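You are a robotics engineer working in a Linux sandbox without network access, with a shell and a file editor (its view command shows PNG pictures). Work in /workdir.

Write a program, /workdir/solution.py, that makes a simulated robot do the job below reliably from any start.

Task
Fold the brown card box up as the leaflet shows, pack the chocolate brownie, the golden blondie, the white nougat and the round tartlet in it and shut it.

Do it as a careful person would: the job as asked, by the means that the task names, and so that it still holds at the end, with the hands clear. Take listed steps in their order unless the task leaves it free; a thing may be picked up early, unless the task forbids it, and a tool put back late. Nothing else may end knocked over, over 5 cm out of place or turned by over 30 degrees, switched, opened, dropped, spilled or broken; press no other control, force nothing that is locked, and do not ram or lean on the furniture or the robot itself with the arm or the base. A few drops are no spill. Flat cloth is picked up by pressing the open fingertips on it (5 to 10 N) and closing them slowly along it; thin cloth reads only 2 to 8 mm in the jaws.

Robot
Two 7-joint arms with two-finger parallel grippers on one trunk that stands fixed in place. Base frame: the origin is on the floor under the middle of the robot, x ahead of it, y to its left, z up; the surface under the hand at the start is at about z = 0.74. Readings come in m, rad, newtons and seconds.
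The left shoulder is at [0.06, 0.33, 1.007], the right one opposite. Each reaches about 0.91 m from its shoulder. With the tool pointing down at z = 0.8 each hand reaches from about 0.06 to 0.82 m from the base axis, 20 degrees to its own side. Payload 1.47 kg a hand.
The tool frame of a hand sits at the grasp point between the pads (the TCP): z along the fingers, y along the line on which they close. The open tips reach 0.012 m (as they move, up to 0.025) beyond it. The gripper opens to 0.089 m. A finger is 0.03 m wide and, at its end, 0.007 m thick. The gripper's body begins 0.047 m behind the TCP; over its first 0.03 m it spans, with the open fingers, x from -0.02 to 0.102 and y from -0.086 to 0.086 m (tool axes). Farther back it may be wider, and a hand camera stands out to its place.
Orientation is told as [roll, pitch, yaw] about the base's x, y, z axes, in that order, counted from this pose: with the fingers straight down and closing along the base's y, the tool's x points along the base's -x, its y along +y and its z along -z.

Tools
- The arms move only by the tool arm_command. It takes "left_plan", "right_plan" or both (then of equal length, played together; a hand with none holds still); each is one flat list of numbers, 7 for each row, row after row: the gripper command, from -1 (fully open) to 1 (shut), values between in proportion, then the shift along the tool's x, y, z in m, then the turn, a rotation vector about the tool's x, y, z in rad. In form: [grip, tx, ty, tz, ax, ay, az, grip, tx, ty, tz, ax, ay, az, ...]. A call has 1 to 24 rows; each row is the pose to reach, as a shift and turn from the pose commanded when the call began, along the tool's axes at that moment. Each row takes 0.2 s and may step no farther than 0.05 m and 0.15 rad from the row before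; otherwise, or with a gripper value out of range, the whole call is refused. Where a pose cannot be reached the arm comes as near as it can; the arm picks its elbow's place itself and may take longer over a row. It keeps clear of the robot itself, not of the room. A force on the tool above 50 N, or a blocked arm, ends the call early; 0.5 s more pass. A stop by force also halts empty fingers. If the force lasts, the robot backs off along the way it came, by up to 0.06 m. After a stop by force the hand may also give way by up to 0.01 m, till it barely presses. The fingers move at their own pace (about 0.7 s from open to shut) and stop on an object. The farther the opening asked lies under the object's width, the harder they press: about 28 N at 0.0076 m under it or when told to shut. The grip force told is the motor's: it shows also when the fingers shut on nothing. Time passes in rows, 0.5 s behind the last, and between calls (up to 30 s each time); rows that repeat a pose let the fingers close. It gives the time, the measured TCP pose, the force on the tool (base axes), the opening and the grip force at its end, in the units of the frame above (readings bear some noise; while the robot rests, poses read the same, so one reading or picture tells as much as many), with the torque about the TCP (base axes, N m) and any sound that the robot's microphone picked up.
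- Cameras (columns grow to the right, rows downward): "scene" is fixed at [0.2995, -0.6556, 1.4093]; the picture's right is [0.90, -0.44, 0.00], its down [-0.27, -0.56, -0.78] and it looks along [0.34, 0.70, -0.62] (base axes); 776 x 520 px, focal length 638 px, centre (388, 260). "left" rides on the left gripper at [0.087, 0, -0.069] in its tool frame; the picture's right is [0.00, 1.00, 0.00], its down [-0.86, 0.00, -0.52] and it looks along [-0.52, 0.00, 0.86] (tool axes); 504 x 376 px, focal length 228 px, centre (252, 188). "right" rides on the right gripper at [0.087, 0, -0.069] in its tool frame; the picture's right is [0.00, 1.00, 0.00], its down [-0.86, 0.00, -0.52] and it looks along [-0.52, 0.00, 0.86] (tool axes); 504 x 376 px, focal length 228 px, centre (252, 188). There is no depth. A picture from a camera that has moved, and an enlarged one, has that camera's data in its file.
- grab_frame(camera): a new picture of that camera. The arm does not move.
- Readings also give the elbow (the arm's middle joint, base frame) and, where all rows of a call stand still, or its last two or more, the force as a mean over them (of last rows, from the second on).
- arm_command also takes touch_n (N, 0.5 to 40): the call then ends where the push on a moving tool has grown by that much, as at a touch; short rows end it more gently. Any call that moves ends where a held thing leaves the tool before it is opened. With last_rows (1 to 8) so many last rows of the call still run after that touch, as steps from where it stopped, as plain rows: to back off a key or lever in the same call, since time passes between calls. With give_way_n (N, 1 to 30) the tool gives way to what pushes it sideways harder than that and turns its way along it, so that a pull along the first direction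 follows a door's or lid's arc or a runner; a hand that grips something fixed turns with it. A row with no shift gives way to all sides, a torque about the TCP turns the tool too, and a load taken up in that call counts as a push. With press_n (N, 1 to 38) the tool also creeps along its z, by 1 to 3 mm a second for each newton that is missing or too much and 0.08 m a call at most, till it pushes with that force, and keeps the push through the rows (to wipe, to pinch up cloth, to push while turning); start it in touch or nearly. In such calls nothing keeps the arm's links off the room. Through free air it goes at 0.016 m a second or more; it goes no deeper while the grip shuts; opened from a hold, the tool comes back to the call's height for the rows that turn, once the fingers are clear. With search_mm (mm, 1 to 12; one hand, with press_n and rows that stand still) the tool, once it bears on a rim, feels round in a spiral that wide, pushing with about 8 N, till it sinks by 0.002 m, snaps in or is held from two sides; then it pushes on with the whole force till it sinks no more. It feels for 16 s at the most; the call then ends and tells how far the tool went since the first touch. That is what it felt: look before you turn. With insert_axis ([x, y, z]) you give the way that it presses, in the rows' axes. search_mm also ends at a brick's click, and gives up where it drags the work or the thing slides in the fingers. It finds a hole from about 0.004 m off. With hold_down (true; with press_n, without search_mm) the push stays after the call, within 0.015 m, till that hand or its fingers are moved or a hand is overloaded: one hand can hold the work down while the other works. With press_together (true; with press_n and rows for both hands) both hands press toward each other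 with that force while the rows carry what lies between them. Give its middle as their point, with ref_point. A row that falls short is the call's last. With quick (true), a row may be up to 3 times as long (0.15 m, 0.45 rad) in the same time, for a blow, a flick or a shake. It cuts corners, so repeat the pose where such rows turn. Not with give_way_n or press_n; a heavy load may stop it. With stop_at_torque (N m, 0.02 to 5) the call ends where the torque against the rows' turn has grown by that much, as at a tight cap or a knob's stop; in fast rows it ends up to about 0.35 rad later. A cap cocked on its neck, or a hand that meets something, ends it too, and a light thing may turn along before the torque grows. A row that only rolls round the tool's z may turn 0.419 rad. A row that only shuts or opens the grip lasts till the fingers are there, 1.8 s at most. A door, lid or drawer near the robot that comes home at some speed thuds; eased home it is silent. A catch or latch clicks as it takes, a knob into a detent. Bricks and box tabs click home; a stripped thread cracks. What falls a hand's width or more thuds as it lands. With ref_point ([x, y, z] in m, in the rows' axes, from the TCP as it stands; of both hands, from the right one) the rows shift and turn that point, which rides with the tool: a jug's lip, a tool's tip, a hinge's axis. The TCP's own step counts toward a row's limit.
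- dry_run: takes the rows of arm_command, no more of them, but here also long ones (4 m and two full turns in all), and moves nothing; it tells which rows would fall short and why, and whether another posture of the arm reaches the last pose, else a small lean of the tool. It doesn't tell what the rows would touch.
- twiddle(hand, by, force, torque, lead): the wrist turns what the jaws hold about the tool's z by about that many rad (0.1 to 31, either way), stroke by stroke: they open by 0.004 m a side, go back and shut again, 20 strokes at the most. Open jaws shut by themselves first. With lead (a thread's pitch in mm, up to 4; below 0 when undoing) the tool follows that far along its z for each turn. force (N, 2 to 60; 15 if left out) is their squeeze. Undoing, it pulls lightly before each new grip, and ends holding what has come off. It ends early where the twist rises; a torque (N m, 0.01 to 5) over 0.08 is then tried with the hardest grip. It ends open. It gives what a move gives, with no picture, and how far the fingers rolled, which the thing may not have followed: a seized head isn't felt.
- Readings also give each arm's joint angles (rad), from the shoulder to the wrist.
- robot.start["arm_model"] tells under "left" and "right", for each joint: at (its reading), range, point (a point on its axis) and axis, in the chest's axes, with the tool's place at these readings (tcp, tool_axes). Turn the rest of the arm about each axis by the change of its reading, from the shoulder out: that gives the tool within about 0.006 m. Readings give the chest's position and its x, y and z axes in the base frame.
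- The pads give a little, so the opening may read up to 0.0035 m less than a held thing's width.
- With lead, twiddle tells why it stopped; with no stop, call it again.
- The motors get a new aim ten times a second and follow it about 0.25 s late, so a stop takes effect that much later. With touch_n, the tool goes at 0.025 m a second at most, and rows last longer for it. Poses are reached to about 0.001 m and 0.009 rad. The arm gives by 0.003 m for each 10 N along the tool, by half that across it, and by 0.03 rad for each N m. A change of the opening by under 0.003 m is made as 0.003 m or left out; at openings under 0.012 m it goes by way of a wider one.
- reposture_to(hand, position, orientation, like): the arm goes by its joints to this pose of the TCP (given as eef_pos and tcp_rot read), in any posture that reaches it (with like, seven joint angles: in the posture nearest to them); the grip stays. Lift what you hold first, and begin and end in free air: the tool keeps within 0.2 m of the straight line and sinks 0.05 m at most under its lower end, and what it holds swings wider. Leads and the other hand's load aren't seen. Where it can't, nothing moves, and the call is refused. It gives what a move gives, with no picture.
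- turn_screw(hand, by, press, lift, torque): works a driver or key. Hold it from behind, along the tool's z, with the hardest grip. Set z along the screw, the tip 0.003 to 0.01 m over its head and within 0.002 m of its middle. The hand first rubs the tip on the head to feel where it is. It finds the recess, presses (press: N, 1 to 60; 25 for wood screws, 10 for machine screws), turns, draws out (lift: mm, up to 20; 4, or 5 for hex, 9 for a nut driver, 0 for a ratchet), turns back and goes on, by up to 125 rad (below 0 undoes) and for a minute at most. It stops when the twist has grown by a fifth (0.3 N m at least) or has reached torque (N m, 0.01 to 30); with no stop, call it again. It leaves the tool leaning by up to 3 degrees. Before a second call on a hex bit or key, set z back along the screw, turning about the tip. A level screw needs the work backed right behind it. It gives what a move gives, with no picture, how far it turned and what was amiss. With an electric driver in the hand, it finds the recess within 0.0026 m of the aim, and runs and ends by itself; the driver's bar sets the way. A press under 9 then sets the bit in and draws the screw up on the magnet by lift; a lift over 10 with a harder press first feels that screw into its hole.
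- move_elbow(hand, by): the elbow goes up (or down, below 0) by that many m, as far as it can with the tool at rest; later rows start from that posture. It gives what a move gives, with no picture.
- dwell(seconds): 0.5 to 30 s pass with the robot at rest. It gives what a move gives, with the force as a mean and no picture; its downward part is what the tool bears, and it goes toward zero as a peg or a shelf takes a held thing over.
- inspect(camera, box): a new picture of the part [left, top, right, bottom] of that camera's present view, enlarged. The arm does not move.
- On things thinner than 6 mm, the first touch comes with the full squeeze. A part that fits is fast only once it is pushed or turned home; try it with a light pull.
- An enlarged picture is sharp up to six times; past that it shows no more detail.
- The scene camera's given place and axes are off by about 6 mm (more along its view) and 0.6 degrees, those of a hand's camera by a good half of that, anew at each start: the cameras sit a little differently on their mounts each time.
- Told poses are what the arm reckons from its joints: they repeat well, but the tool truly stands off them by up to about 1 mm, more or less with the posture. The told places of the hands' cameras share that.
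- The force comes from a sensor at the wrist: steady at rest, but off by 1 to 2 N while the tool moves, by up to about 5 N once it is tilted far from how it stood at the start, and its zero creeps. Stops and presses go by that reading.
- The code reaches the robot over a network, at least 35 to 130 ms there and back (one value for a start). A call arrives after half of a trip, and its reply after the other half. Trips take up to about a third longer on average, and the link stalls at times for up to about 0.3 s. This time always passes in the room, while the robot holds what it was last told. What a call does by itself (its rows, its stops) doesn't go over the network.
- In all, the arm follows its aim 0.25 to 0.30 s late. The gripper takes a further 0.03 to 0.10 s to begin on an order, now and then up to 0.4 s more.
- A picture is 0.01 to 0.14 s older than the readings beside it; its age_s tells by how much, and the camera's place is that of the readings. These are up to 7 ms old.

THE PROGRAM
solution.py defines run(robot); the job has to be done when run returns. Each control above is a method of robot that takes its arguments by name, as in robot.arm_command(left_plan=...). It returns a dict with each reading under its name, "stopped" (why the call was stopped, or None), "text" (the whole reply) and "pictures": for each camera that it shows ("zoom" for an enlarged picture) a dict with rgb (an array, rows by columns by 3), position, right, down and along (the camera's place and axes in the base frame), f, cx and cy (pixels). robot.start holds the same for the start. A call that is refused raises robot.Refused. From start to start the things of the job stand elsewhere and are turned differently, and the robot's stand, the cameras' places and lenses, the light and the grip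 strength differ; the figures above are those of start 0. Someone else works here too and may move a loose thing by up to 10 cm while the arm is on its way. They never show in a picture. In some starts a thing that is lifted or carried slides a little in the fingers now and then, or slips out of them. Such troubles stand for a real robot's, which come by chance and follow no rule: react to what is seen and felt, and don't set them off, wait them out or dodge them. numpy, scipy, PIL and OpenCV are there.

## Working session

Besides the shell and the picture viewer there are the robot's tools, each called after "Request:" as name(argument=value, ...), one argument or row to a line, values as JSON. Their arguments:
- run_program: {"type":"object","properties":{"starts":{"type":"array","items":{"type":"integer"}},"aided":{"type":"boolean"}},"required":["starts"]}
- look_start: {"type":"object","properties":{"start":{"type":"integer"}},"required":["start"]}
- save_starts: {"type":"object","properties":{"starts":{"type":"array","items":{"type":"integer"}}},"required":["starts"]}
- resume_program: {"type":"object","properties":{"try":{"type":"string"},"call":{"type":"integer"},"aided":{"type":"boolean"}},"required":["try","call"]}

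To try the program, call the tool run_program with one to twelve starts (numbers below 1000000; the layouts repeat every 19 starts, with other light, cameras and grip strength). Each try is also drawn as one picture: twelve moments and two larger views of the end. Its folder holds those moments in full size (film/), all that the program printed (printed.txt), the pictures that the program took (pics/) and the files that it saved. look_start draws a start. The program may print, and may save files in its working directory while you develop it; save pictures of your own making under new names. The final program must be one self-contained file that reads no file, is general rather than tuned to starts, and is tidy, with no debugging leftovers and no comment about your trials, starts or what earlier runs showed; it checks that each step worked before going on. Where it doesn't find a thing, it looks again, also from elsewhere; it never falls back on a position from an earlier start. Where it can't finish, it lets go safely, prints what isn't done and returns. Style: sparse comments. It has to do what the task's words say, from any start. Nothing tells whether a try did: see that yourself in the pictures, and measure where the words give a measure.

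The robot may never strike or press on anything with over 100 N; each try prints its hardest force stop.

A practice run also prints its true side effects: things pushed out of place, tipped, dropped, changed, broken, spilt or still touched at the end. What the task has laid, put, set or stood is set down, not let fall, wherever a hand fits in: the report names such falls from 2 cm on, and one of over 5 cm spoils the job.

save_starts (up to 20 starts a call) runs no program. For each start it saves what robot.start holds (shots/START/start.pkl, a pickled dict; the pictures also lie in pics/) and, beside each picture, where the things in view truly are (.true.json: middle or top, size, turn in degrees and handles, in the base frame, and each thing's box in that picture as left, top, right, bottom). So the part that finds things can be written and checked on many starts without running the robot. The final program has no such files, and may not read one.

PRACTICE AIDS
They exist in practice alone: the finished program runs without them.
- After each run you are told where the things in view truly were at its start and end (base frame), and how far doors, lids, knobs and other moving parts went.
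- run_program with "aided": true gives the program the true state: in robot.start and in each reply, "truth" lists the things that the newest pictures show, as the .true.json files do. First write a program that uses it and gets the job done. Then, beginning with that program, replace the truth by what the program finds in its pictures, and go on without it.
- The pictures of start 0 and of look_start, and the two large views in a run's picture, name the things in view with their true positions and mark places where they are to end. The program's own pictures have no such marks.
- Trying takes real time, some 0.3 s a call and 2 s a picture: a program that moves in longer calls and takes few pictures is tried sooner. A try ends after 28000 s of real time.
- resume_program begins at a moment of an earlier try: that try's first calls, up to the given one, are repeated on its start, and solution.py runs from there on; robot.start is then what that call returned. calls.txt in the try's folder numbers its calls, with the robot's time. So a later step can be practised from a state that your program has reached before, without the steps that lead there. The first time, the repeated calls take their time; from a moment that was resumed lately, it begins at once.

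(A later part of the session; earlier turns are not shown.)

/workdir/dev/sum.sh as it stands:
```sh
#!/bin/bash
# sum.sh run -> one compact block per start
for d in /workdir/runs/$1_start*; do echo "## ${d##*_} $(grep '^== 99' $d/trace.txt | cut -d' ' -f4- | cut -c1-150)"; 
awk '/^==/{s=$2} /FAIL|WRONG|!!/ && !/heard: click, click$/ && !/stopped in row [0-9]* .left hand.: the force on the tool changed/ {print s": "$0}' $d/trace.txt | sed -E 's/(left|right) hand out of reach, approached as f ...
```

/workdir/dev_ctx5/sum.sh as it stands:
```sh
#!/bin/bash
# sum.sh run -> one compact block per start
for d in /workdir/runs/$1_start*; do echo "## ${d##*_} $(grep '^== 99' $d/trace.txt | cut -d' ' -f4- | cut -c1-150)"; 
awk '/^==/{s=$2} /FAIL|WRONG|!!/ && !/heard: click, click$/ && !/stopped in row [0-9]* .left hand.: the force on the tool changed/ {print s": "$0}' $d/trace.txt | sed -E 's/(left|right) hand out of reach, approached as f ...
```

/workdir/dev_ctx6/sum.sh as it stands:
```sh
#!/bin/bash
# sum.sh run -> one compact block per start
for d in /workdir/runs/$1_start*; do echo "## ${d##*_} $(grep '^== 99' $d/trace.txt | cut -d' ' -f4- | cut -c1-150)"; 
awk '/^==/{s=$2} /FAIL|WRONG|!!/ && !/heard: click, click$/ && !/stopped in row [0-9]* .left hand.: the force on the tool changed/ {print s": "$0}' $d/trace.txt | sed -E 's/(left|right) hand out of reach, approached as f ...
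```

```bash
cd /workdir; cat dev/a4.py dev/a7.py dev/dbg.py
```

```text
# Finding things

PARKED = {'left': (vec(0.44, 0.2, 1.0), upright(0), OPEN), 'right': (vec(0.42, -0.46, 1.0), upright(0), OPEN)}


class Box(Frame):
    """The base of the box, its folds so far, the free room around it and where the bakes were last seen."""

    def __init__(self):
        super().__init__((0.55, -0.15, TABLE), -100)
        self.folds, self.bakes = {}, {}
        self.edge = self.far = self.side = self.floor = None


def apart(F, G):
    return norm(F.o - G.o) + 0.002 * abs(F.yaw - G.yaw)


def overview(g, **places):
    R = lean_to(-X, 30) @ upright(0)
    g.settle(**{h: (vec(*p, 1.1), R, OPEN) for h, p in places.items()})
    return [g.look(h) for h in places]


def find_box(g, B):
    """A faint sight of the box counts once it is seen at the same spot from another place."""
    faint = []
    for place in ((0.44, -0.2), (0.36, -0.3), (0.5, -0.1), (0.36, -0.1), (0.52, -0.25)):
        view, = overview(g, right=place)
        F, fit = refine([view], search(view, B.folds, (place[0] + 0.09, place[1] + 0.04), 0.3, np.arange(-280, 80, 2)), B.folds)
        if fit > 0.42 or any(apart(F, G) < 0.02 for G in faint):
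            return B.put(F.o, F.yaw)
        faint += [F] * (fit > 0.22)
    raise Failed('the box is not to be seen')


def find_bake(g, name, view=None):
    for place in ((0.44, 0.2), (0.36, 0.3), (0.5, 0.1), (0.4, 0.0)):
        view = view or overview(g, left=place)[0]
        F, fit = spot_bake(view, name, (0.55, place[1]), 0.3)
        if fit > 0.58:
            return F
        view = None
    raise Failed(f'the {name} is not to be seen')


def survey(g, B):
    for h, y in zip(HANDS, (0.25, -0.3)):
        g.reposture(h, (0.45, y, 1.0), upright(0))
    views = overview(g, left=(0.44, 0.2), right=(0.44, -0.2))
    B.edge, B.far = free_depth(views)
    B.bakes = {name: find_bake(g, name, views[0]) for name in BAKES}
    B.side = min(F.o[1] for F in B.bakes.values()) - 0.08
    find_box(g, B)


def above(B, hands=HANDS, camera=0, height=0.3):
    middle = B.at((0, -0.025 if 'lid' in B.folds else 0.02, 0))
    return {h: looking(middle + Y * y, camera, height, 10) for h, y in zip(hands, (0.12, -0.12))}


def calibrate(g, B):
    for _ in range(3):
        views = []
        for camera, height in ((55, 0.24), (-60, 0.22), (0, 0.3)):
            g.travel(**above(B, HANDS, camera, height))
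            views += [(h, g.look(h)) for h in HANDS]
        F, mounts, fit = fit_mounts(views, B)
        if fit > 0.6:
            g.mount = mounts
            return B.put(F.o, F.yaw)
        g.settle(left=PARKED['left'])
        find_box(g, B)
    raise Failed('the views of the blank do not agree')


def locate(views, B):
    """The best fit near the last place or anywhere around it; the walls leave the place along them open, so that is tried in steps."""
    guesses = B, search(views[0], B.folds, B.o, 0.12, B.yaw + np.arange(-40, 41, 2))
    fits = [refine(views, Frame(F.at(Y * y), F.yaw), B.folds) for F in guesses for y in np.linspace(-0.033, 0.033, 7)]
    return max(fits, key=lambda found: found[1] - min(0.12, 5 * apart(found[0], B)))


def view_box(g, B, hands=HANDS):
    """Look at the box from above and note where it is; gives the views."""
    for _ in range(4):
        g.settle(**above(B, hands))
        views = [g.look(h) for h in hands]
        views += [g.look(h, view.around(B.at(0.02 * Z))) for h, view in zip(hands, views)]
        F, fit = locate(views, B)
        if fit < 0.35:
            g.settle(left=PARKED['left'])
            find_box(g, B)
            g.settle(right=PARKED['right'])
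            continue
        off = apart(F, B)
        B.put(F.o, F.yaw)
        if off < 0.04:
            return views
    raise Failed('the box cannot be made out from above')


def approach(g, B, poses, hands=HANDS):
    """Take the hands to their poses over the box, and after it if it has been moved meanwhile."""
    for _ in range(3):
        g.travel(**poses())
        was, (F, fit) = Frame(B.o, B.yaw), refine([g.look(h) for h in hands], B, B.folds)
        if fit > 0.55 and apart(F, B) < 0.008:
            return
        view_box(g, B, hands)
        if apart(was, B) < 0.005:
            return g.travel(**poses())
        if 'front' not in B.folds:
            bring(g, B)
            view_box(g, B)
    raise Failed('the box does not stay in its place')


# Sliding the blank to where both hands can work on it

def work_place(B):
    """Lid away from the robot and clear of the board, with the far ear in the left arm's reach."""
    x, y = max(B.edge + 0.2, min(0.52, B.far - 0.32)), min(-0.13, B.side - 0.18)
    reach = math.sqrt(0.748 ** 2 - (y - 0.26) ** 2) - 0.08
    return Frame((min(x, max(reach, B.edge + 0.11)), y, TABLE), float(np.interp(x, (0.43, 0.52, 0.64), (-112, -100, -95))))


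def way_to(B, goal, share):
    """Frames along a share of the way, shifted off the board and the leaflet."""
    out = [Frame(B.o, B.yaw)]
    for t in np.linspace(0, share, 9):
        F = pinned(MIDDLE, B.at(MIDDLE) * (1 - t) + goal.at(MIDDLE) * t, B.yaw + (goal.yaw - B.yaw) * t)
        over = F.at(OUTLINE).max(0) - (max(B.far, goal.o[0] + 0.32) - 0.01, B.side - 0.01, np.inf)
        out.append(Frame(F.o - np.maximum(over, 0), F.yaw))
    return out


def pick_spots(B, frames):
    """Two small flat panels, far apart, that stay on the table and in reach."""
    spots = [hinge + way * PANELS[name][3] / 2 for name, (hinge, way, _, normal) in unfold(B.folds).items()
             if (name in ('inner', 'tuck') or name[0] in ('ear', 'wing')) and normal[2] > 0.99]
    best = -np.inf, None
    for a in spots:
        for b in spots:
            P, Q = (np.array([F.at(s)[:2] for F in frames]) for s in (a, b))
            far = np.array([np.linalg.norm(p - SHOULDER[h], axis=1) for h, p in zip(HANDS, (P, Q))])
            span, beside = norm(a - b), (P - Q)[:, 1].min()
            way = np.linalg.norm(np.diff([P, Q], axis=1), axis=2).sum(1).max()
            fits = 0.3 < far.min() and far.max() < 0.8 and np.r_[P, Q][:, 0].min() > B.edge + 0.025
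            if fits and span > 0.19 and beside > 0.05 and way < 0.16:
                best = max(best, (min(span, 0.3) + min(beside, 0.2) - 2 * max(0, far.max() - 0.68), (a, b)), key=lambda c: c[0])
    return best[1]


def fingertip(h, p):
    """The pose that sets the edge of the shut fingers on p."""
    away = vec(*(p[:2] - SHOULDER[h]), 0)
    R = lean_to(-away, np.interp(norm(away), (0.6, 0.8), (10, 27))) @ upright(heading(away))
    return p + R[:, 0] * HALF_FINGER - R[:, 2] * tip_reach(0), R, 0


def drag(g, B, goal):
    for share in (1, 0.8, 0.65, 0.5, 0.4, 0.3, 0.2, 0.12):
        frames = way_to(B, goal, share)
        spots = pick_spots(B, frames)
        if spots:
            break
    else:
        raise Failed('the blank is out of reach')
    at = lambda F, z: {h: fingertip(h, F.at(s) + Z * z) for h, s in zip(HANDS, spots)}
    g.travel(**at(B, 0.1))
    g.go({h: [pose] for h, pose in at(B, 0.012).items()}, step=0.025)
    zero = {h: g.force(h) for h in HANDS}
    g.go({h: [pose] for h, pose in at(B, 0.001).items()}, step=0.004)
    lead = {}
    for h, pose in at(B, 0).items():
        g.bear(h, -8 * Z, zero[h])
        lead[h] = g.cmd[h][0] - pose[0]
    for F, G in zip(frames, frames[1:]):
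        start, end = at(F, 0), at(G, 0)
        n = math.ceil(max(norm(end[h][0] - start[h][0]) for h in HANDS) / 0.012)
        if n:
            ways = {}
            for h in HANDS:
                (p, _, _), (q, R, _) = start[h], end[h]
                lead[h] += g.give(h, Z * (g.force(h) - zero[h] - 8 * Z)) * 0.7
                pull = g.give(h, 3 * (q - p) / max(norm(q - p), 0.01))
                turn = Rot.from_matrix(R @ g.cmd[h][1].T).as_rotvec()
                ways[h] = [(p + (q - p) * t + lead[h] + pull, Rot.from_rotvec(turn * t).as_matrix() @ g.cmd[h][1], 0) for t in shares(n)]
            g.go(ways)
            if max(norm((g.force(h) - zero[h])[:2]) for h in HANDS) > 14:
                break
    g.go({h: [(g.pose(h)[0] + Z * z, None, None) for z in (0.004, 0.1)] for h in HANDS})


def bring(g, B):
    goal = work_place(B)
    for _ in range(16):
        if abs(goal.yaw - B.yaw) < 5 and (np.abs(goal.o - B.o) < (0.011, 0.025, 1)).all():
            return
        drag(g, B, goal)
        g.settle(left=PARKED['left'])
        find_box(g, B)
    raise Failed('the blank does not slide to its place')


def lay_out(g, B):
    survey(g, B)
    bring(g, B)
    calibrate(g, B)
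    return True


def finish(g, B):
    g.settle(**PARKED)
    return True


STEPS = [('laying the blank out', 3, lay_out),
         ('raising the right wall', 3, raise_side, 1),
         ('raising the left wall', 3, raise_side, -1),
         ('folding the left ears in', 3, fold_ears, -1),
         ('folding the right ears in', 3, fold_ears, 1),
         ('raising the front wall', 3, raise_front),
         ('locking the front wall', 1, roll_front),
         ('bending the lid up', 3, bend_flaps),
         *[(f'packing the {name}', 5, pack_bake, name) for name in BAKES],
         ('shutting the lid', 3, shut_lid),
         ('taking the hands away', 1, finish)]


def attempt(g, B, tries, step, *args):
    """Gives None once a step has worked, else why it has not; after a miss the hands let go and rise."""
    for _ in range(tries):
        try:
            if step(g, B, *args):
                return None
            why = 'the check afterwards fails'
        except (Failed, g.robot.Refused) as error:
            why = str(error)
        g.withdraw()
    return why


def run(robot):
    g, B = Rig(robot), Box()
    for i, (title, *step) in enumerate(STEPS):
        why = attempt(g, B, *step)
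        if why:
            print(f'Gave up {title}: {why}. Not done:', ', '.join(later[0] for later in STEPS[i:-1]) or 'nothing else')
            return
    print('The box is folded, packed and shut.')


import pickle, inspect, json
np.set_printoptions(precision=4, suppress=True, linewidth=200)
SEEN, ANG, SHOTS, DBG = {}, {}, [], dict(n=0, step=0, B=None)
try: TRACE = open('trace.txt', 'w', buffering=1)
except OSError: TRACE = open('/dev/null', 'w')
NAMES = {'front': 'front wall', 'rim': 'wall top', 'inner': 'inner wall', 'back': 'back wall', 'lid': 'lid', 'tuck': 'lid flap'}
for s_, n_ in ((-1, 'left'), (1, 'right')):
    NAMES.update({('side', s_): n_ + ' side', ('wing', s_): n_ + ' lid wing', ('ear', s_, -1): n_ + ' front ear', ('ear', s_, 1): n_ + ' back ear'})
def truth(r):
    T = {t['name'].replace('brown card box ', ''): t for t in r.get('truth', [])}
    SEEN.update(T); return T
def true_frame(T):
    b = T.get('brown card box')
    if not b: return None
    pts = [((0, 0), b['centre'][:2])] + [(p, T[k]['pivot'][:2]) for k, p in (('front wall', (0, -HALF_Y)), ('back wall', (0, HALF_Y)), ('left side', (-HALF_X, 0)), ('right side', (HALF_X, 0))) if k in T and 'pivot' in T[k]]
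    f = lambda x: np.r_[np.concatenate([Frame((*x[:2], 0), x[2]).at((*p, 0))[:2] - q for p, q in pts]), (x[2] - b['yaw']) * 0.001]
    x = least_squares(f, [*b['centre'][:2], b['yaw']]).x
    return Frame((*x[:2], TABLE), wrap(x[2], -100))
def where():
    st = [f for f in inspect.stack(0) if f.function not in ('where', 'note', 'call', 'go', 'move', 'shift', 'travel', 'look', 'wait', '<lambda>', '<genexpr>', '<listcomp>', 'run', 'look_kept', 'picture', 'locate', 'settle', 'reposture', 'rise') and f.filename.endswith('solution.py')]
    return '<'.join(f'{f.function}:{f.lineno}' for f in st[:2])
def changes(T, every=False):
    out = []
    for k, v in sorted(T.items()):
        if 'now' in v and abs(v['now'] - (0 if every else ANG.get(k, 0))) > 1.5:
            out.append(f"{''.join(w[0] for w in k.split()) if ' ' in k else k}={v['now']:.0f}")
            if not every: ANG[k] = v['now']
        elif not every and (k in BAKES or k == 'brown card box') and 'centre' in v:
            now = np.r_[v['centre'], v['yaw'] * 0.001, v['tilt'] * 0.001]
            if k in ANG and np.abs(now - ANG[k]).max() > 0.0015: out.append(f"{k.split()[-1]}{v['centre']}{v['yaw']:.0f}/{v['tilt']}".replace(' ', ''))
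            if k not in ANG or np.abs(now - ANG[k]).max() > 0.0015: ANG[k] = now
    return ' '.join(out)
class Spy:
    def __init__(s, robot): s.r = robot; s.start = robot.start; s.Refused = robot.Refused; truth(robot.start)
    def __getattr__(s, name):
        def call(**k):
            r = getattr(s.r, name)(**k); DBG['n'] += 1; T = truth(r); DBG['reply'] = r
            if name not in ('grab_frame', 'inspect'):
                R = DBG['B'].R if DBG['B'] else np.eye(3); t = f"{DBG['n']} {where()} {changes(T)}"
                for h in HANDS:
                    F = np.array(r[h + '_ft_force']) @ R; q = np.array(r[h + '_joint angles'])
                    if np.abs(F).max() > 1.5 or r[h + '_grip_force'] > 0.7: t += f" |{h[0]}{np.round(F).astype(int).tolist()} w{r[h + '_grip_width']*1000:.1f} g{r[h + '_grip_force']:.1f}".replace(', ', ',')
                    if min((q - (-3.05, -2.02, -3.05, -0.05, -3.05, -1.66, -3.05)).min(), ((3.05, 2.06, 3.05, 3.16, 3.05, 3.1, 3.05) - q).min()) < 0.06: t += f" LIM{h[0]}{np.round(q, 1).tolist()}".replace(', ', ',')
                odd = [l[:150] for l in r['text'].split(chr(10)) if any(w in l for w in ('short', 'reach', 'heard'))] + [(r['stopped'] or '')[:90]] * bool(r['stopped'])
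                print(t, *(['!!'] + odd) * bool(odd), file=TRACE)
            return r
        return call
_init = Rig.__init__
Rig.__init__ = lambda g, robot: _init(g, Spy(robot))
def look_kept(g, h, box):
    r = g.robot.inspect(camera=h, box=box) if box else g.robot.grab_frame(camera=h); B = DBG['B']; pic = r['pictures']['zoom' if box else h]
    SHOTS.append(dict(tag=f"{DBG['step']} {where()}", hand=h, zoom=bool(box), pic={k: (np.array(v) if k == 'rgb' else v) for k, v in pic.items()}, truth=r.get('truth', []), w=g.width(h), mount=g.mount[h],
                      B=(B.o, B.yaw, dict(B.folds)), seen=dict(SEEN), hands={k: (*g.pose(k), g.width(k)) for k in HANDS}, n=DBG['n']))
    return pic
Rig.picture = look_kept
def now_true(n):
    T = {t['name'].replace('brown card box ', ''): t for s in SHOTS[-n:] for t in s['truth']}
    return T, true_frame(T)
_locate = locate
def locate(views, B):
    F, fit = _locate(views, B); T, G = now_true(len(views))
    if G:
        print('   locate', where(), 'off %.1f' % (apart(F, B) * 1000), 'err', np.round(G.local(F.o)[:2] * 1000, 1), round(F.yaw - G.yaw, 1), 'f%.2f' % fit, file=TRACE)
        if apart(F, G) > 0.005 or fit < 0.4: print('   WRONG locate', round(apart(F, G) * 1000), round(fit, 2), file=TRACE)
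    return F, fit
_gauge = gauge
def gauge(views, B, name, *a):
    angle = _gauge(views, B, name, *a); true = SEEN[NAMES[name]]['now']
    print('   gauge', NAMES[name], angle, 'true %.0f' % true, file=TRACE)
    if abs(angle - true) > (4 if name == 'lid' else 6): print('   WRONG gauge', NAMES[name], angle, round(true), file=TRACE)
    return angle
_landed = landed
def landed(*a):
    at = _landed(*a); name = list(BAKES)[DBG['step'] - 8]; true = DBG['B'].local(SEEN[name]['centre'])
    print('   landed', at if at is None else np.round(at * 1000), 'true', np.round(true * 1000), file=TRACE)
    if CHEAT and (at is None) != (np.abs(true[:2]).max() > 0.07): print('   CHEAT landed', file=TRACE); return true if at is None else None
    return at
_unmoved = unmoved
def unmoved(a, b, F):
    ok = _unmoved(a, b, F); name = list(BAKES)[DBG['step'] - 8]; off = norm((np.array(SEEN[name]['centre']) - F.o)[:2])
    print('   bottom', ok, 'true %.1f' % (off * 1000), file=TRACE)
    if ok != (off < 0.007): print('   WRONG bottom', ok, round(off * 1000), file=TRACE)
    return ok
def verdict(ok):
    if not ok: print('FAIL check', file=TRACE)
    return ok
CHEAT = False
def mark(g, B, i, title):
    DBG.update(step=i, B=B); b = SEEN.get('brown card box', {})
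    print(f"== {i} {title} call {DBG['n']} t={g.last['clock']:.0f}", changes(SEEN, True), b.get('centre'), b.get('yaw'), file=TRACE)
    print('JOINTS', *[np.round(g.last[h + '_joint angles'], 1).tolist() for h in HANDS], file=TRACE)
    state = dict(i=i, n=DBG['n'], clock=g.last['clock'], B=[*B.o, B.yaw], folds=repr(B.folds), room=[B.edge, B.far, B.side], mount={h: list(m) for h, m in g.mount.items()}, w={h: g.cmd[h][2] for h in HANDS}, bakes={n: [*F.o, F.yaw] for n, F in B.bakes.items()})
    print('STATE', json.dumps(state, default=float), file=TRACE)
    pickle.dump(SHOTS, open('shots.pkl', 'wb'))
    if i == 99: print('t=%.0f' % g.last['clock'], changes(SEEN, True), *[np.round(B.local(SEEN[n]['centre']) * 1000).astype(int).tolist() for n in BAKES if n in SEEN])
def begin(g, B):
    DBG['B'] = B
    if not RESUME: return 0
    S = min(RESUME, key=lambda S: np.abs(np.array(S['key']) - np.r_[g.pose('left')[0], g.pose('right')[0]]).sum() if 'key' in S else abs(S['clock'] - g.last['clock']))
    B.put(S['B'][:3], S['B'][3]); B.folds = eval(S['folds']); B.edge, B.far, B.side = S['room']; g.mount = {h: np.array(m) for h, m in S['mount'].items()}; DBG['n'] = S['n']
    for h in HANDS: g.cmd[h][2] = S['w'][h]
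    B.bakes = {n: Frame(v[:3], v[3]) for n, v in S['bakes'].items()}
    if 8 <= S['i'] <= 11: B.floor = floor_view(g.look('left'), B)
    return S['i']
def run(robot):
    g, B = Rig(robot), Box(); global RNG
    RNG = np.random.default_rng(int(np.array(robot.start['pictures']['left']['rgb']).sum()))
    def logged(step):
        def f(*a):
            try: return verdict(step(*a))
            except Exception as e: print('FAIL', e, file=TRACE); raise
        return f
    for i, (title, tries, step, *args) in list(enumerate(STEPS))[begin(g, B):]:
        mark(g, B, i, title)
        if i > LAST: break
        why = attempt(g, B, tries, logged(step), *args)
        if why: print('Gave up', title, why); break
    mark(g, B, 99, 'end')
_go, DROPPED, DROP, RNG = Rig.go, set(), 0, np.random.default_rng(0)
def go(g, ways, step=0.04, holding=None, **o):
    if holding and step == 0.04 and DBG['step'] not in DROPPED and (DROPPED.add(DBG['step']) or RNG.random() < DROP):
        rows = g.rows(holding, ways[holding], 0.02); k = int(RNG.integers(0, len(rows) - 1))
        _go(g, {holding: rows[:k + 1]}); _go(g, {holding: [(None, None, 0.062)]})
        print('   !! DROP at', np.round(DBG['B'].local(g.pose(holding)[0]) * 1000), file=TRACE)
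    return _go(g, ways, step, holding, **o)
Rig.go = go
RESUME, LAST = [], 99
```

```bash
cd /workdir; cat dev/a6.py; dev/sum.sh 062
```

```text
# Back wall, lid wings and tuck flap: the left hand tips the tray up, the right one bends each flap

REST = 45


def lid_axes(back, lid):
    """The lid's crease, the way along the lid and its inward normal."""
    hinge, way, _, normal = unfold({'back': back, 'lid': lid})['lid']
    return hinge, way, normal


def slanted(out, along, slant):
    """Tool axes for a pinch on a flap, the hand's back turned from the flap's way toward `along`."""
    back, camera = out * cos(slant) + along * sin(slant), along * cos(slant) - out * sin(slant)
    return np.column_stack([camera, np.cross(-back, camera), -back])


def on_front(B, w=0.0, off=0.0):
    R = lean_to(-X, 30) @ upright(0)
    return B.pose(vec(-0.03, 0.003 - HALF_Y, 0.018) - R[:, 2] * off, R, w)


def on_wing(B, side, back, fold, w=0.0, off=0.0):
    o, along, inward = lid_axes(back, 0)
    out = side * X * cos(fold) + inward * sin(fold)
    R = slanted(out, along, 45)
    return B.pose(o + side * LID_X * X + along * 0.092 + out * 0.021 - R[:, 2] * off, R, w)


def on_tuck(B, back, fold, w=0.0, off=0.0):
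    o, along, inward = lid_axes(back, 0)
    out = along * cos(fold) + inward * sin(fold)
    R = slanted(out, X, 25)
    return B.pose(o + along * LID + out * 0.016 - R[:, 2] * off, R, w)


class Tray:
    """The tray in the left hand. Its state: x and y of the front wall's foot, yaw, and how far it is tipped forward."""

    def __init__(self, g, B):
        self.g, self.B, self.state = g, B, vec(*B.at(TOE)[:2], B.yaw, 0)

    def frame(self):
        x, y, yaw, tip = self.state
        return pinned(TOE, (x, y, TABLE), yaw, tip)

    def check(self):
        if not 0.005 < self.g.width('left') < 0.014:
            raise Failed('the tray is not held')

    def carry(self, goal, right=None, start=(), end=()):
        """Move the tray while the right hand, on a flap, takes its folds from `start` to `end`."""
        self.check()
        a, b = np.r_[self.state, start], np.r_[goal, end]
        ways = {'left': [], 'right': []} if right else {'left': []}
        for t in shares(max(2, math.ceil(np.abs((b - a) / (0.02, 0.02, 5, 5, 5, 5)[:len(a)]).max()))):
            now = a + (b - a) * t
            self.state = now[:4]
            ways['left'].append(on_front(self.frame()))
            if right:
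                ways['right'].append(right(self.frame(), *now[4:]))
        self.B.put(pinned(TOE, (*goal[:2], TABLE), goal[2]).o, goal[2])
        self.g.go(ways)
        self.check()

    def pinch(self, at):
        g, F = self.g, self.frame()
        p, R, w = at(F, 0.08, 0.06)
        g.travel(right=(p + Z * 0.03, R, w))
        g.move('right', (p, R, w), at(F, 0.08, 0), step=0.025)
        g.move('right', *[at(F, w, 0) for w in (0.065, 0.05, 0.035, 0.02, 0)], STAY, STAY, STAY)
        if not 0.0015 < g.width('right') < 0.006:
            raise Failed('a flap of the lid is not in the fingers')

    def unpinch(self, at):
        F = self.frame()
        self.g.move('right', at(F, 0.03, 0), STAY, STAY, at(F, 0.03, 0.09))
        self.g.shift('right', Z * 0.06)

    def bend_back(self, x, y):
        first, back = (min(x + 0.03, max(x, self.B.far - 0.4)), y, -115), REST if 'back' in self.B.folds else -3
        self.carry((*first, 0))
        self.carry((*first, max(0, 42 - back)))
        self.pinch(lambda F, w, off: on_wing(F, 1, back, 10, w, off))
        wall = lambda F, fold: on_wing(F, 1, fold, 10)
        self.carry((*first, 0), wall, [back], [90])
        self.B.folds['back'] = 40
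        crease_in(self.g)
        self.carry((x, y, -100, 30), wall, [90], [REST])

    def bend_wing(self, side):
        wing = lambda F, fold: on_wing(F, side, REST, fold)
        self.carry(self.state, wing, [10], [95])
        self.B.folds['wing', side] = 54
        crease_in(self.g)
        self.carry(self.state, wing, [95], [57])
        self.unpinch(lambda F, w, off: on_wing(F, side, REST, 57, w, off))

    def bend_tuck(self, *place):
        self.carry((*place, 40))
        self.pinch(lambda F, w, off: on_tuck(F, REST, 5, w, off))
        self.carry((*place, 10), on_tuck, [REST, 5], [REST, 75])
        self.carry((*place, 0), on_tuck, [REST, 75], [42, 120])
        self.B.folds['tuck'] = 70
        crease_in(self.g)
        self.carry((*place, 0), on_tuck, [42, 120], [42, 70])
        self.unpinch(lambda F, w, off: on_tuck(F, 42, 70, w, off))


def bend_flaps(g, B):
    x, y = max(B.edge + 0.04, min(0.42, B.far - 0.4)), min(-0.15, B.side - 0.1)
    view_box(g, B)
    g.settle(right=PARKED['right'])
    approach(g, B, lambda: dict(left=on_front(B, 0.035, 0.11)), ['left'])
    g.move('left', on_front(B, 0.035), step=0.02)
    g.move('left', on_front(B), STAY, STAY, STAY)
    tray = Tray(g, B)
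    try:
        if ('wing', 1) not in B.folds:
            tray.bend_back(x, y)
            tray.bend_wing(1)
        if ('wing', -1) not in B.folds:
            tray.carry((x, -0.25, -85, 38))
            tray.pinch(lambda F, w, off: on_wing(F, -1, REST, 10, w, off))
            tray.bend_wing(-1)
        if 'tuck' not in B.folds:
            tray.bend_tuck(x, min(y, -0.18), -95)
    except Failed:
        g.back_off('right')
        tray.carry((*tray.state[:3], 0))
        raise
    tray.carry((min(x, max(0.42, B.edge + 0.012)), min(-0.15, B.side - 0.125), -105, 0))
    g.move('left', on_front(B, 0.03), STAY, STAY, on_front(B, 0.03, 0.09))
    g.settle(right=PARKED['right'])
    B.floor = floor_view(view_box(g, B, ['left'])[0], B)
    return True


# Packing

PLACES = dict(zip(BAKES, ((0.034, 0.033), (-0.034, 0.033), (0.034, -0.027), (-0.034, -0.027))))
GRASP = lean_to(-Y, 15) @ upright(90)


def grasp_frame(F, name, others):
    """The bake's frame, turned so that the fingers keep clear of its neighbours and the arm reaches it."""
    size, is_round, _ = BAKES[name]
    easy = heading(F.o[:2] - SHOULDER['left']) - 90

    def merit(G):
        room = [norm((G.at((s * (size / 2 + 0.012), 0, 0)) - p)[:2]) for s in (-1, 1) for p in others]
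        return min(room + [0.055]) - 0.00005 * abs(G.yaw - easy)

    return max((Frame(F.o, wrap(F.yaw + a, easy, 180)) for a in range(0, 180, 15 if is_round else 90)), key=merit)


def hover_over(g, B, name):
    F, others = B.bakes[name], []
    for _ in range(6):
        G = grasp_frame(F, name, others)
        g.travel(left=G.pose((0, 0, 0.07), GRASP, OPEN))
        view = g.look('left')
        F, fit = max((spot_bake(view, name, F.o, 0.12, foot) for foot in (BOARD, FLOOR)), key=lambda found: found[1])
        if fit < 0.55:
            F = find_bake(g, name)
            continue
        others = [N.o for N, fit in (spot_bake(view, n, F.o, 0.08, F.o[2]) for n in BAKES if n != name)
                  if fit > 0.5 and norm(N.o - F.o) > 0.04]
        B.bakes[name] = grasp_frame(F, name, others)
        if norm((F.o - G.o)[:2]) < 0.012 and abs(B.bakes[name].yaw - G.yaw) < 20:
            return B.bakes[name], view
    raise Failed(f'the {name} cannot be made out from near by')


def hold_width(name):
    """An opening that holds a bake without denting it."""
    size, is_round, _ = BAKES[name]
    return size - (0.0068 if is_round else 0.0055)


def reach_round(g, B, name):
    """Set the open fingers down on both sides of a bake and feel for the board; gives the bake's frame on what it lies on."""
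    w, earlier = BAKES[name][0] + 0.018, []
    for _ in range(5):
        F, view = hover_over(g, B, name)
        F.o[2] = BOARD
        g.move('left', F.pose((0, 0, 0.045), GRASP, w), STAY, STAY, F.pose((0, 0, 0.036), GRASP, w), step=0.015)
        if not g.move('left', F.pose((0, 0, 0.008), GRASP, w), step=0.004, touch_n=3):
            if not g.move('left', F.pose((0, 0, 0), GRASP, w), step=0.001, touch_n=3):
                F.o[2] = FLOOR
            g.move('left', (*F.pose((0, 0, 0.006), GRASP, hold_width(name))[:2], w))
            if unmoved(view, g.look('left', masked=False), F) or any(norm(F.o - p) < 0.004 for p in earlier):
                return F
            earlier = [F.o]
        g.shift('left', Z * 0.06, step=0.015)
    raise Failed(f'the fingers do not get round the {name}')


def carry_bake(g, B, name):
    """Carry a bake low to its place; if it is lost on the way, the hand is lowered and opened where it is."""
    h, place = 'left', vec(*PLACES[name], 0)
    F, w, R = reach_round(g, B, name), hold_width(name), lean_to(-np.sign(place[0]) * X, 6) @ GRASP
    g.move(h, (None, None, w))
    with suppress(Failed):
        clear = 0.068 if F.o[2] == FLOOR else 0.053
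        g.move(h, F.pose((0, 0, 0.02), GRASP, w), F.pose((0, 0, TABLE + clear - F.o[2]), GRASP, w), step=0.012, holding=h)
        way = [B.pose((x, place[1], z), R, w) for x, z in ((-0.16, clear), (-0.135, 0.068), (place[0], 0.068))]
        g.move(h, *g.swing(h, way[0]), *way[1:], STAY, holding=h)
    with suppress(Failed):
        g.shift(h, Z * (B.pose(0.014 * Z, R, w)[0] - g.cmd[h][0]), step=0.005, touch_n=4, holding=h)
    p, S = g.pose(h)
    B.bakes[name] = Frame((*(p + S[:, 2] * tip_reach(w))[:2], FLOOR), split(S)[1] - 90)
    g.move(h, (None, None, BAKES[name][0] + 0.005), STAY, STAY)
    g.shift(h, -0.075 * S[:, 2], step=0.015)


def pack_bake(g, B, name):
    def in_place():
        return norm(B.local(B.bakes[name].o)[:2] - PLACES[name]) < 0.018

    if not in_place():
        carry_bake(g, B, name)
    floor = floor_view(view_box(g, B, ['left'])[0], B)
    at = landed(B.floor, floor)
    if at is None:
        B.bakes[name] = find_bake(g, name)
        return False
    B.bakes[name].o[:2] = B.at(at)[:2]
    if in_place():
        B.floor = floor
    return in_place()


# Shutting

LID_EDGES = [('wing', -1), ('wing', 1), 'tuck']


def astride(B, side, back, lid, w, rise=0.0):
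    """A hand over the lid's side edge: its inner fingertip on the lid, the outer one beside the wing."""
    o, along, inward = lid_axes(back, lid)
    touch = o + along * LID - Z * 0.015 if back + lid < 90 else o + along * (LID - 0.02)
    R = lean_to(side * X, 38) @ upright(90 - 10 * side)
    return B.pose(touch - inward * CARD / 2 + vec(side * 0.047, 0.015, rise), R, w, -side * X)


def before_front(B, y, z):
    R = lean_to(-Y, 40) @ upright(90)
    return B.pose(vec(0.02, y, z) - R[:, 0] * HALF_FINGER, R, 0.078)


def raise_lid(g, B):
    approach(g, B, lambda: dict(left=before_front(B, -0.11, 0.12), right=astride(B, 1, 30, 0, 0.08, 0.13)))
    g.go({'left': [before_front(B, -0.095, 0.04), before_front(B, -0.079, 0.04)], 'right': [astride(B, 1, 30, 0, 0.08)]}, step=0.02)
    g.move('right', *[astride(B, 1, 30 + 60 * t, 8 * t, 0.08) for t in np.linspace(0, 1, 10)])
    g.move('right', *[astride(B, 1, 90, a, 0.08) for a in range(12, 45, 4)])
    crease_in(g)
    g.move('right', *[astride(B, 1, 90, a, 0.08) for a in (40, 36)])
    B.folds.update(back=88, lid=36)


def wings_in(g, B):
    view_box(g, B)
    raise_lid(g, B)
    p, R, w = astride(B, -1, 90, 36, 0.08)
    g.move('left', before_front(B, -0.11, 0.06), B.pose((-0.15, -0.14, 0.1), lean_to(-X - Y, 25) @ upright(90), 0.08),
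           (p + B.R @ (-0.03, 0.02, 0.04), R, w))
    g.move('left', astride(B, -1, 90, 36, 0.08), step=0.015)

    def both(*steps):
        g.go({h: [(p + g.give(h, B.R @ X * -side * push), R, w)
                  for lid, opening, push in steps for p, R, w in [astride(B, side, 90, lid, opening)]]
              for side, h in HAND_OF.items()})

    both(*[(36, w, push) for w, push in ((0.072, 0), (0.064, 1), (0.058, 2), (0.053, 4), (0.048, 6), (0.048, 6), (0.048, 6))],
         *[(a, 0.048, 6) for a in np.linspace(37, 70, 16)])
    crease_in(g)
    both((70, 0.052, 3), (70, 0.058, 0), (70, 0.064, 0))
    g.go({h: [(g.cmd[h][0] + B.R @ (side * 0.03, 0, 0.1), None, None)] for side, h in HAND_OF.items()}, step=0.02)
    B.put(B.at(-0.02 * Y), B.yaw)
    B.folds.update({'back': 91, 'lid': 68, ('wing', -1): 87, ('wing', 1): 87})
    return gauge(view_box(g, B), B, 'lid', range(40, 92), LID_EDGES) > 60


def behind_back(B, gap, z):
    return B.pose((0, HALF_Y + CARD / 2 + HALF_FINGER + gap, z), lean_to(X, 5) @ upright(90), 0.07)


def over_tuck(B, lid, ahead, rise=0.0, lean=40, w=0.026):
    """The left hand over the lid's front edge: one fingertip on the lid, the other before the tuck."""
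    o, along, _ = lid_axes(90, lid)
    tip = o + along * LID + vec(0, 0.0185 - ahead, rise + CARD / 2 + 0.0185 * along[2] / along[1])
    return B.pose(tip, lean_to(-Y, lean) @ upright(0), w, Y)


def tuck_in(g, B):
    """Bend the tuck in behind the front wall and, without leaving the lid, press that down."""
    lid = min(B.folds['lid'], 75)
    approach(g, B, lambda: dict(right=behind_back(B, 0.02, 0.15), left=over_tuck(B, lid + 2, 0.06, 0.08)))
    stop = behind_back(B, -0.001, 0.015)
    g.go({'right': [behind_back(B, 0.02, 0.015), stop], 'left': [over_tuck(B, lid, 0.06, 0.004)]}, step=0.02)
    g.move('left', over_tuck(B, lid, 0.02, 0.004), step=0.008)
    g.stiffly(left=over_tuck(B, lid + 2, -0.005), right=stop)
    lead = g.cmd['left'][0] - over_tuck(B, lid + 2, -0.005)[0]
    g.move('left', *[(over_tuck(B, a, -0.005)[0] + lead, None, None) for a in np.linspace(lid + 3, 80, 4)], step=0.004)
    g.go({'left': [over_tuck(B, 81, -0.005, 0, lean, w) for lean, w in ((35, 0.03), (28, 0.033), (22, 0.04), (20, 0.048), (20, 0.055))],
          'right': [behind_back(B, 0.02, 0.02), behind_back(B, 0.03, 0.06)]}, step=0.008)
    g.move('left', over_tuck(B, 96, -0.005, 0, 20, 0.055), step=0.004, touch_n=8)
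    crease_in(g)
    g.shift('left', Z * 0.04, step=0.008)
    B.folds.update(lid=89, tuck=91)
    views = view_box(g, B)
    return gauge(views, B, 'lid', range(60, 94), LID_EDGES) > 85 and showing(views, B, B.folds, ['rim']) > 0.3


def shut_lid(g, B):
    return (B.folds.get('lid', 0) > 60 or wings_in(g, B)) and tuck_in(g, B)
## start20 call 397 t=694 bw=39 fw=89 iw=90 lbe=92 lfe=90 llw=54 ls=90 lf=70 rbe=95 rfe=90 rlw=54 rs=90 wt=89 [0.494, -0.172, 0.741] -105.0
8: !! DROP at [-81. 26. 92.]
8: FAIL check
8: 383 hover_over:1145<reach_round:1169 LIMl[0.8,-1.4,-0.9,3.2,-1.0,1.1,0.5] !! stopped in row 8 (left hand): the arm was blocked (forearm on somethin
8: FAIL a hand has run into something
8: 384 back_off:240<withdraw:244 LIMl[0.8,-1.4,-0.8,3.2,-1.0,1.2,0.5] !! stopped in row 5 (left hand): the arm was blocked (forearm on something outsi
8: 386 withdraw:245<attempt:1338 LIMl[0.8,-1.4,-0.8,3.2,-1.0,1.2,0.5] !! stopped in row 2 (left hand): the arm was blocked (forearm on something outsi
8: 387 hover_over:1145<reach_round:1169 LIMl[0.8,-1.4,-0.8,3.2,-1.0,1.2,0.5] !! stopped in row 2 (left hand): the arm was blocked (forearm on somethin
8: FAIL a hand has run into something
## start22 call 484 t=803 bw=39 fw=89 iw=90 lbe=97 lfe=90 llw=55 ls=90 lf=70 rbe=95 rfe=90 rlw=54 rs=90 wt=89 [0.495, -0.169, 0.741] -105.0
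10: !! DROP at [-351. -98. 77.]
10: FAIL check
11: !! DROP at [-230. -52. 76.]
11: FAIL the round tartlet is not to be seen
11: 484 back_off:240<withdraw:244 !! OOR-right: row 6 (row 6: the arm is stretched; short by 0.014 m and 0.0 rad)
## start24 call 565 t=921 bw=90 fw=89 iw=99 lbe=95 lfe=90 llw=88 ls=90 lid=93 lf=88 rbe=96 rfe=90 rlw=88 rs=90 wt=80 [0.467, -0.164, 0.741] -105.0
6: 256 roll_front:965<f:1461 fw=90 iw=77 lfe=93 rfe=93 !! stopped in row 2 (left hand): the held thing left the tool; the commanded pose is now the 
8: !! DROP at [-6. 27. 90.]
8: FAIL check
9: !! DROP at [-212. 35. 76.]
9: FAIL check
10: !! DROP at [-24. -35. 91.]
10: FAIL check
11: !! DROP at [-410. -4. 76.]
## start26 call 272 t=441 fw=90 iw=100 lbe=95 lfe=90 ls=89 rbe=95 rfe=90 rs=89 wt=79 [0.51, -0.187, 0.742] -105.0
6: 245 roll_front:965<f:1461 fw=89 iw=87 lfe=91 !! stopped in row 2 (left hand): the held thing left the tool; the commanded pose is now the 
6: FAIL check
## start28 call 497 t=857 bw=90 fw=89 iw=94 lbe=95 lfe=90 llw=88 ls=90 lid=93 lf=87 rbe=95 rfe=90 rlw=88 rs=90 wt=85 [0.436, -0.164, 0.741] -105.0
7: 307 carry:1047<bend_flaps:1116 !! OOR-left: row 1 (row 1: joint 7 at its end (1 is at the shoulder); short by 0.015 m and 0.087 rad)
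7: FAIL an arm does not reach
7: 310 withdraw:245<attempt:1338 LIMl[-0.1,1.5,1.8,1.8,1.6,-1.2,-3.1] !! OOR-left: row 2 (row 2: joint 7 at its end (1 is at the shoulder); short by 0
7: 311 view_box:691<bend_flaps:1096 LIMl[-0.0,1.5,1.8,1.8,1.6,-1.3,-3.1] !! OOR-left: row 2 (row 2: joint 7 at its end (1 is at the shoulder); short b
7: 312 view_box:691<bend_flaps:1096 !! OOR-left: row 14 (row 14: the arm would meet the other arm; short by 0.003 m and 0.052 rad)
9: !! DROP at [-304. -106. 77.]
9: FAIL check
12: 462 both:1255<wings_in:1259 llw=88 lid=37 rlw=88 !! stopped in row 11 (right hand): the held thing left the tool; the commanded pose is now th
## start29 call 600 t=970 bw=39 fw=89 iw=92 lbe=96 lfe=90 llw=54 ls=89 lf=70 rbe=95 rfe=90 rlw=54 rs=89 wt=87 [0.535, -0.17, 0.741] -106.0
8: !! DROP at [-396. 24. 77.]
8: FAIL check
9: !! DROP at [-229. -1. 76.]
9: FAIL check
10: !! DROP at [-43. -34. 92.]
10: FAIL check
10: FAIL the fingers do not get round the white nougat
11: !! DROP at [-99. -33. 91.]
## start32 call 422 t=736 bw=90 fw=89 iw=96 lbe=95 lfe=90 llw=88 ls=90 lid=93 lf=87 rbe=95 rfe=90 rlw=88 rs=90 wt=83 [0.473, -0.165, 0.741] -105.0
12: 378 both:1255<wings_in:1259 llw=84 rlw=92 !! stopped in row 7 (right hand): the held thing left the tool; the commanded pose is now the
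## start36 call 485 t=818 bw=90 fw=89 iw=98 lbe=97 lfe=90 llw=88 ls=90 lid=92 lf=88 rbe=96 rfe=90 rlw=88 rs=90 wt=82 [0.473, -0.165, 0.741] -106.0
8: 318 carry_bake:1190<pack_bake:1206 !! stopped in row 4 (left hand): the held thing left the tool; the commanded pose is now the 
8: FAIL check
11: 396 carry_bake:1187<pack_bake:1206 !! stopped in row 1 (left hand): the held thing left the tool; the commanded pose is now the 
11: 398 carry_bake:1190<pack_bake:1206 !! stopped in row 4 (left hand): the held thing left the tool; the commanded pose is now the 
11: FAIL check
12: 450 both:1255<wings_in:1259 llw=88 rlw=91 !! stopped in row 7 (left hand): the held thing left the tool; the commanded pose is now the 
```

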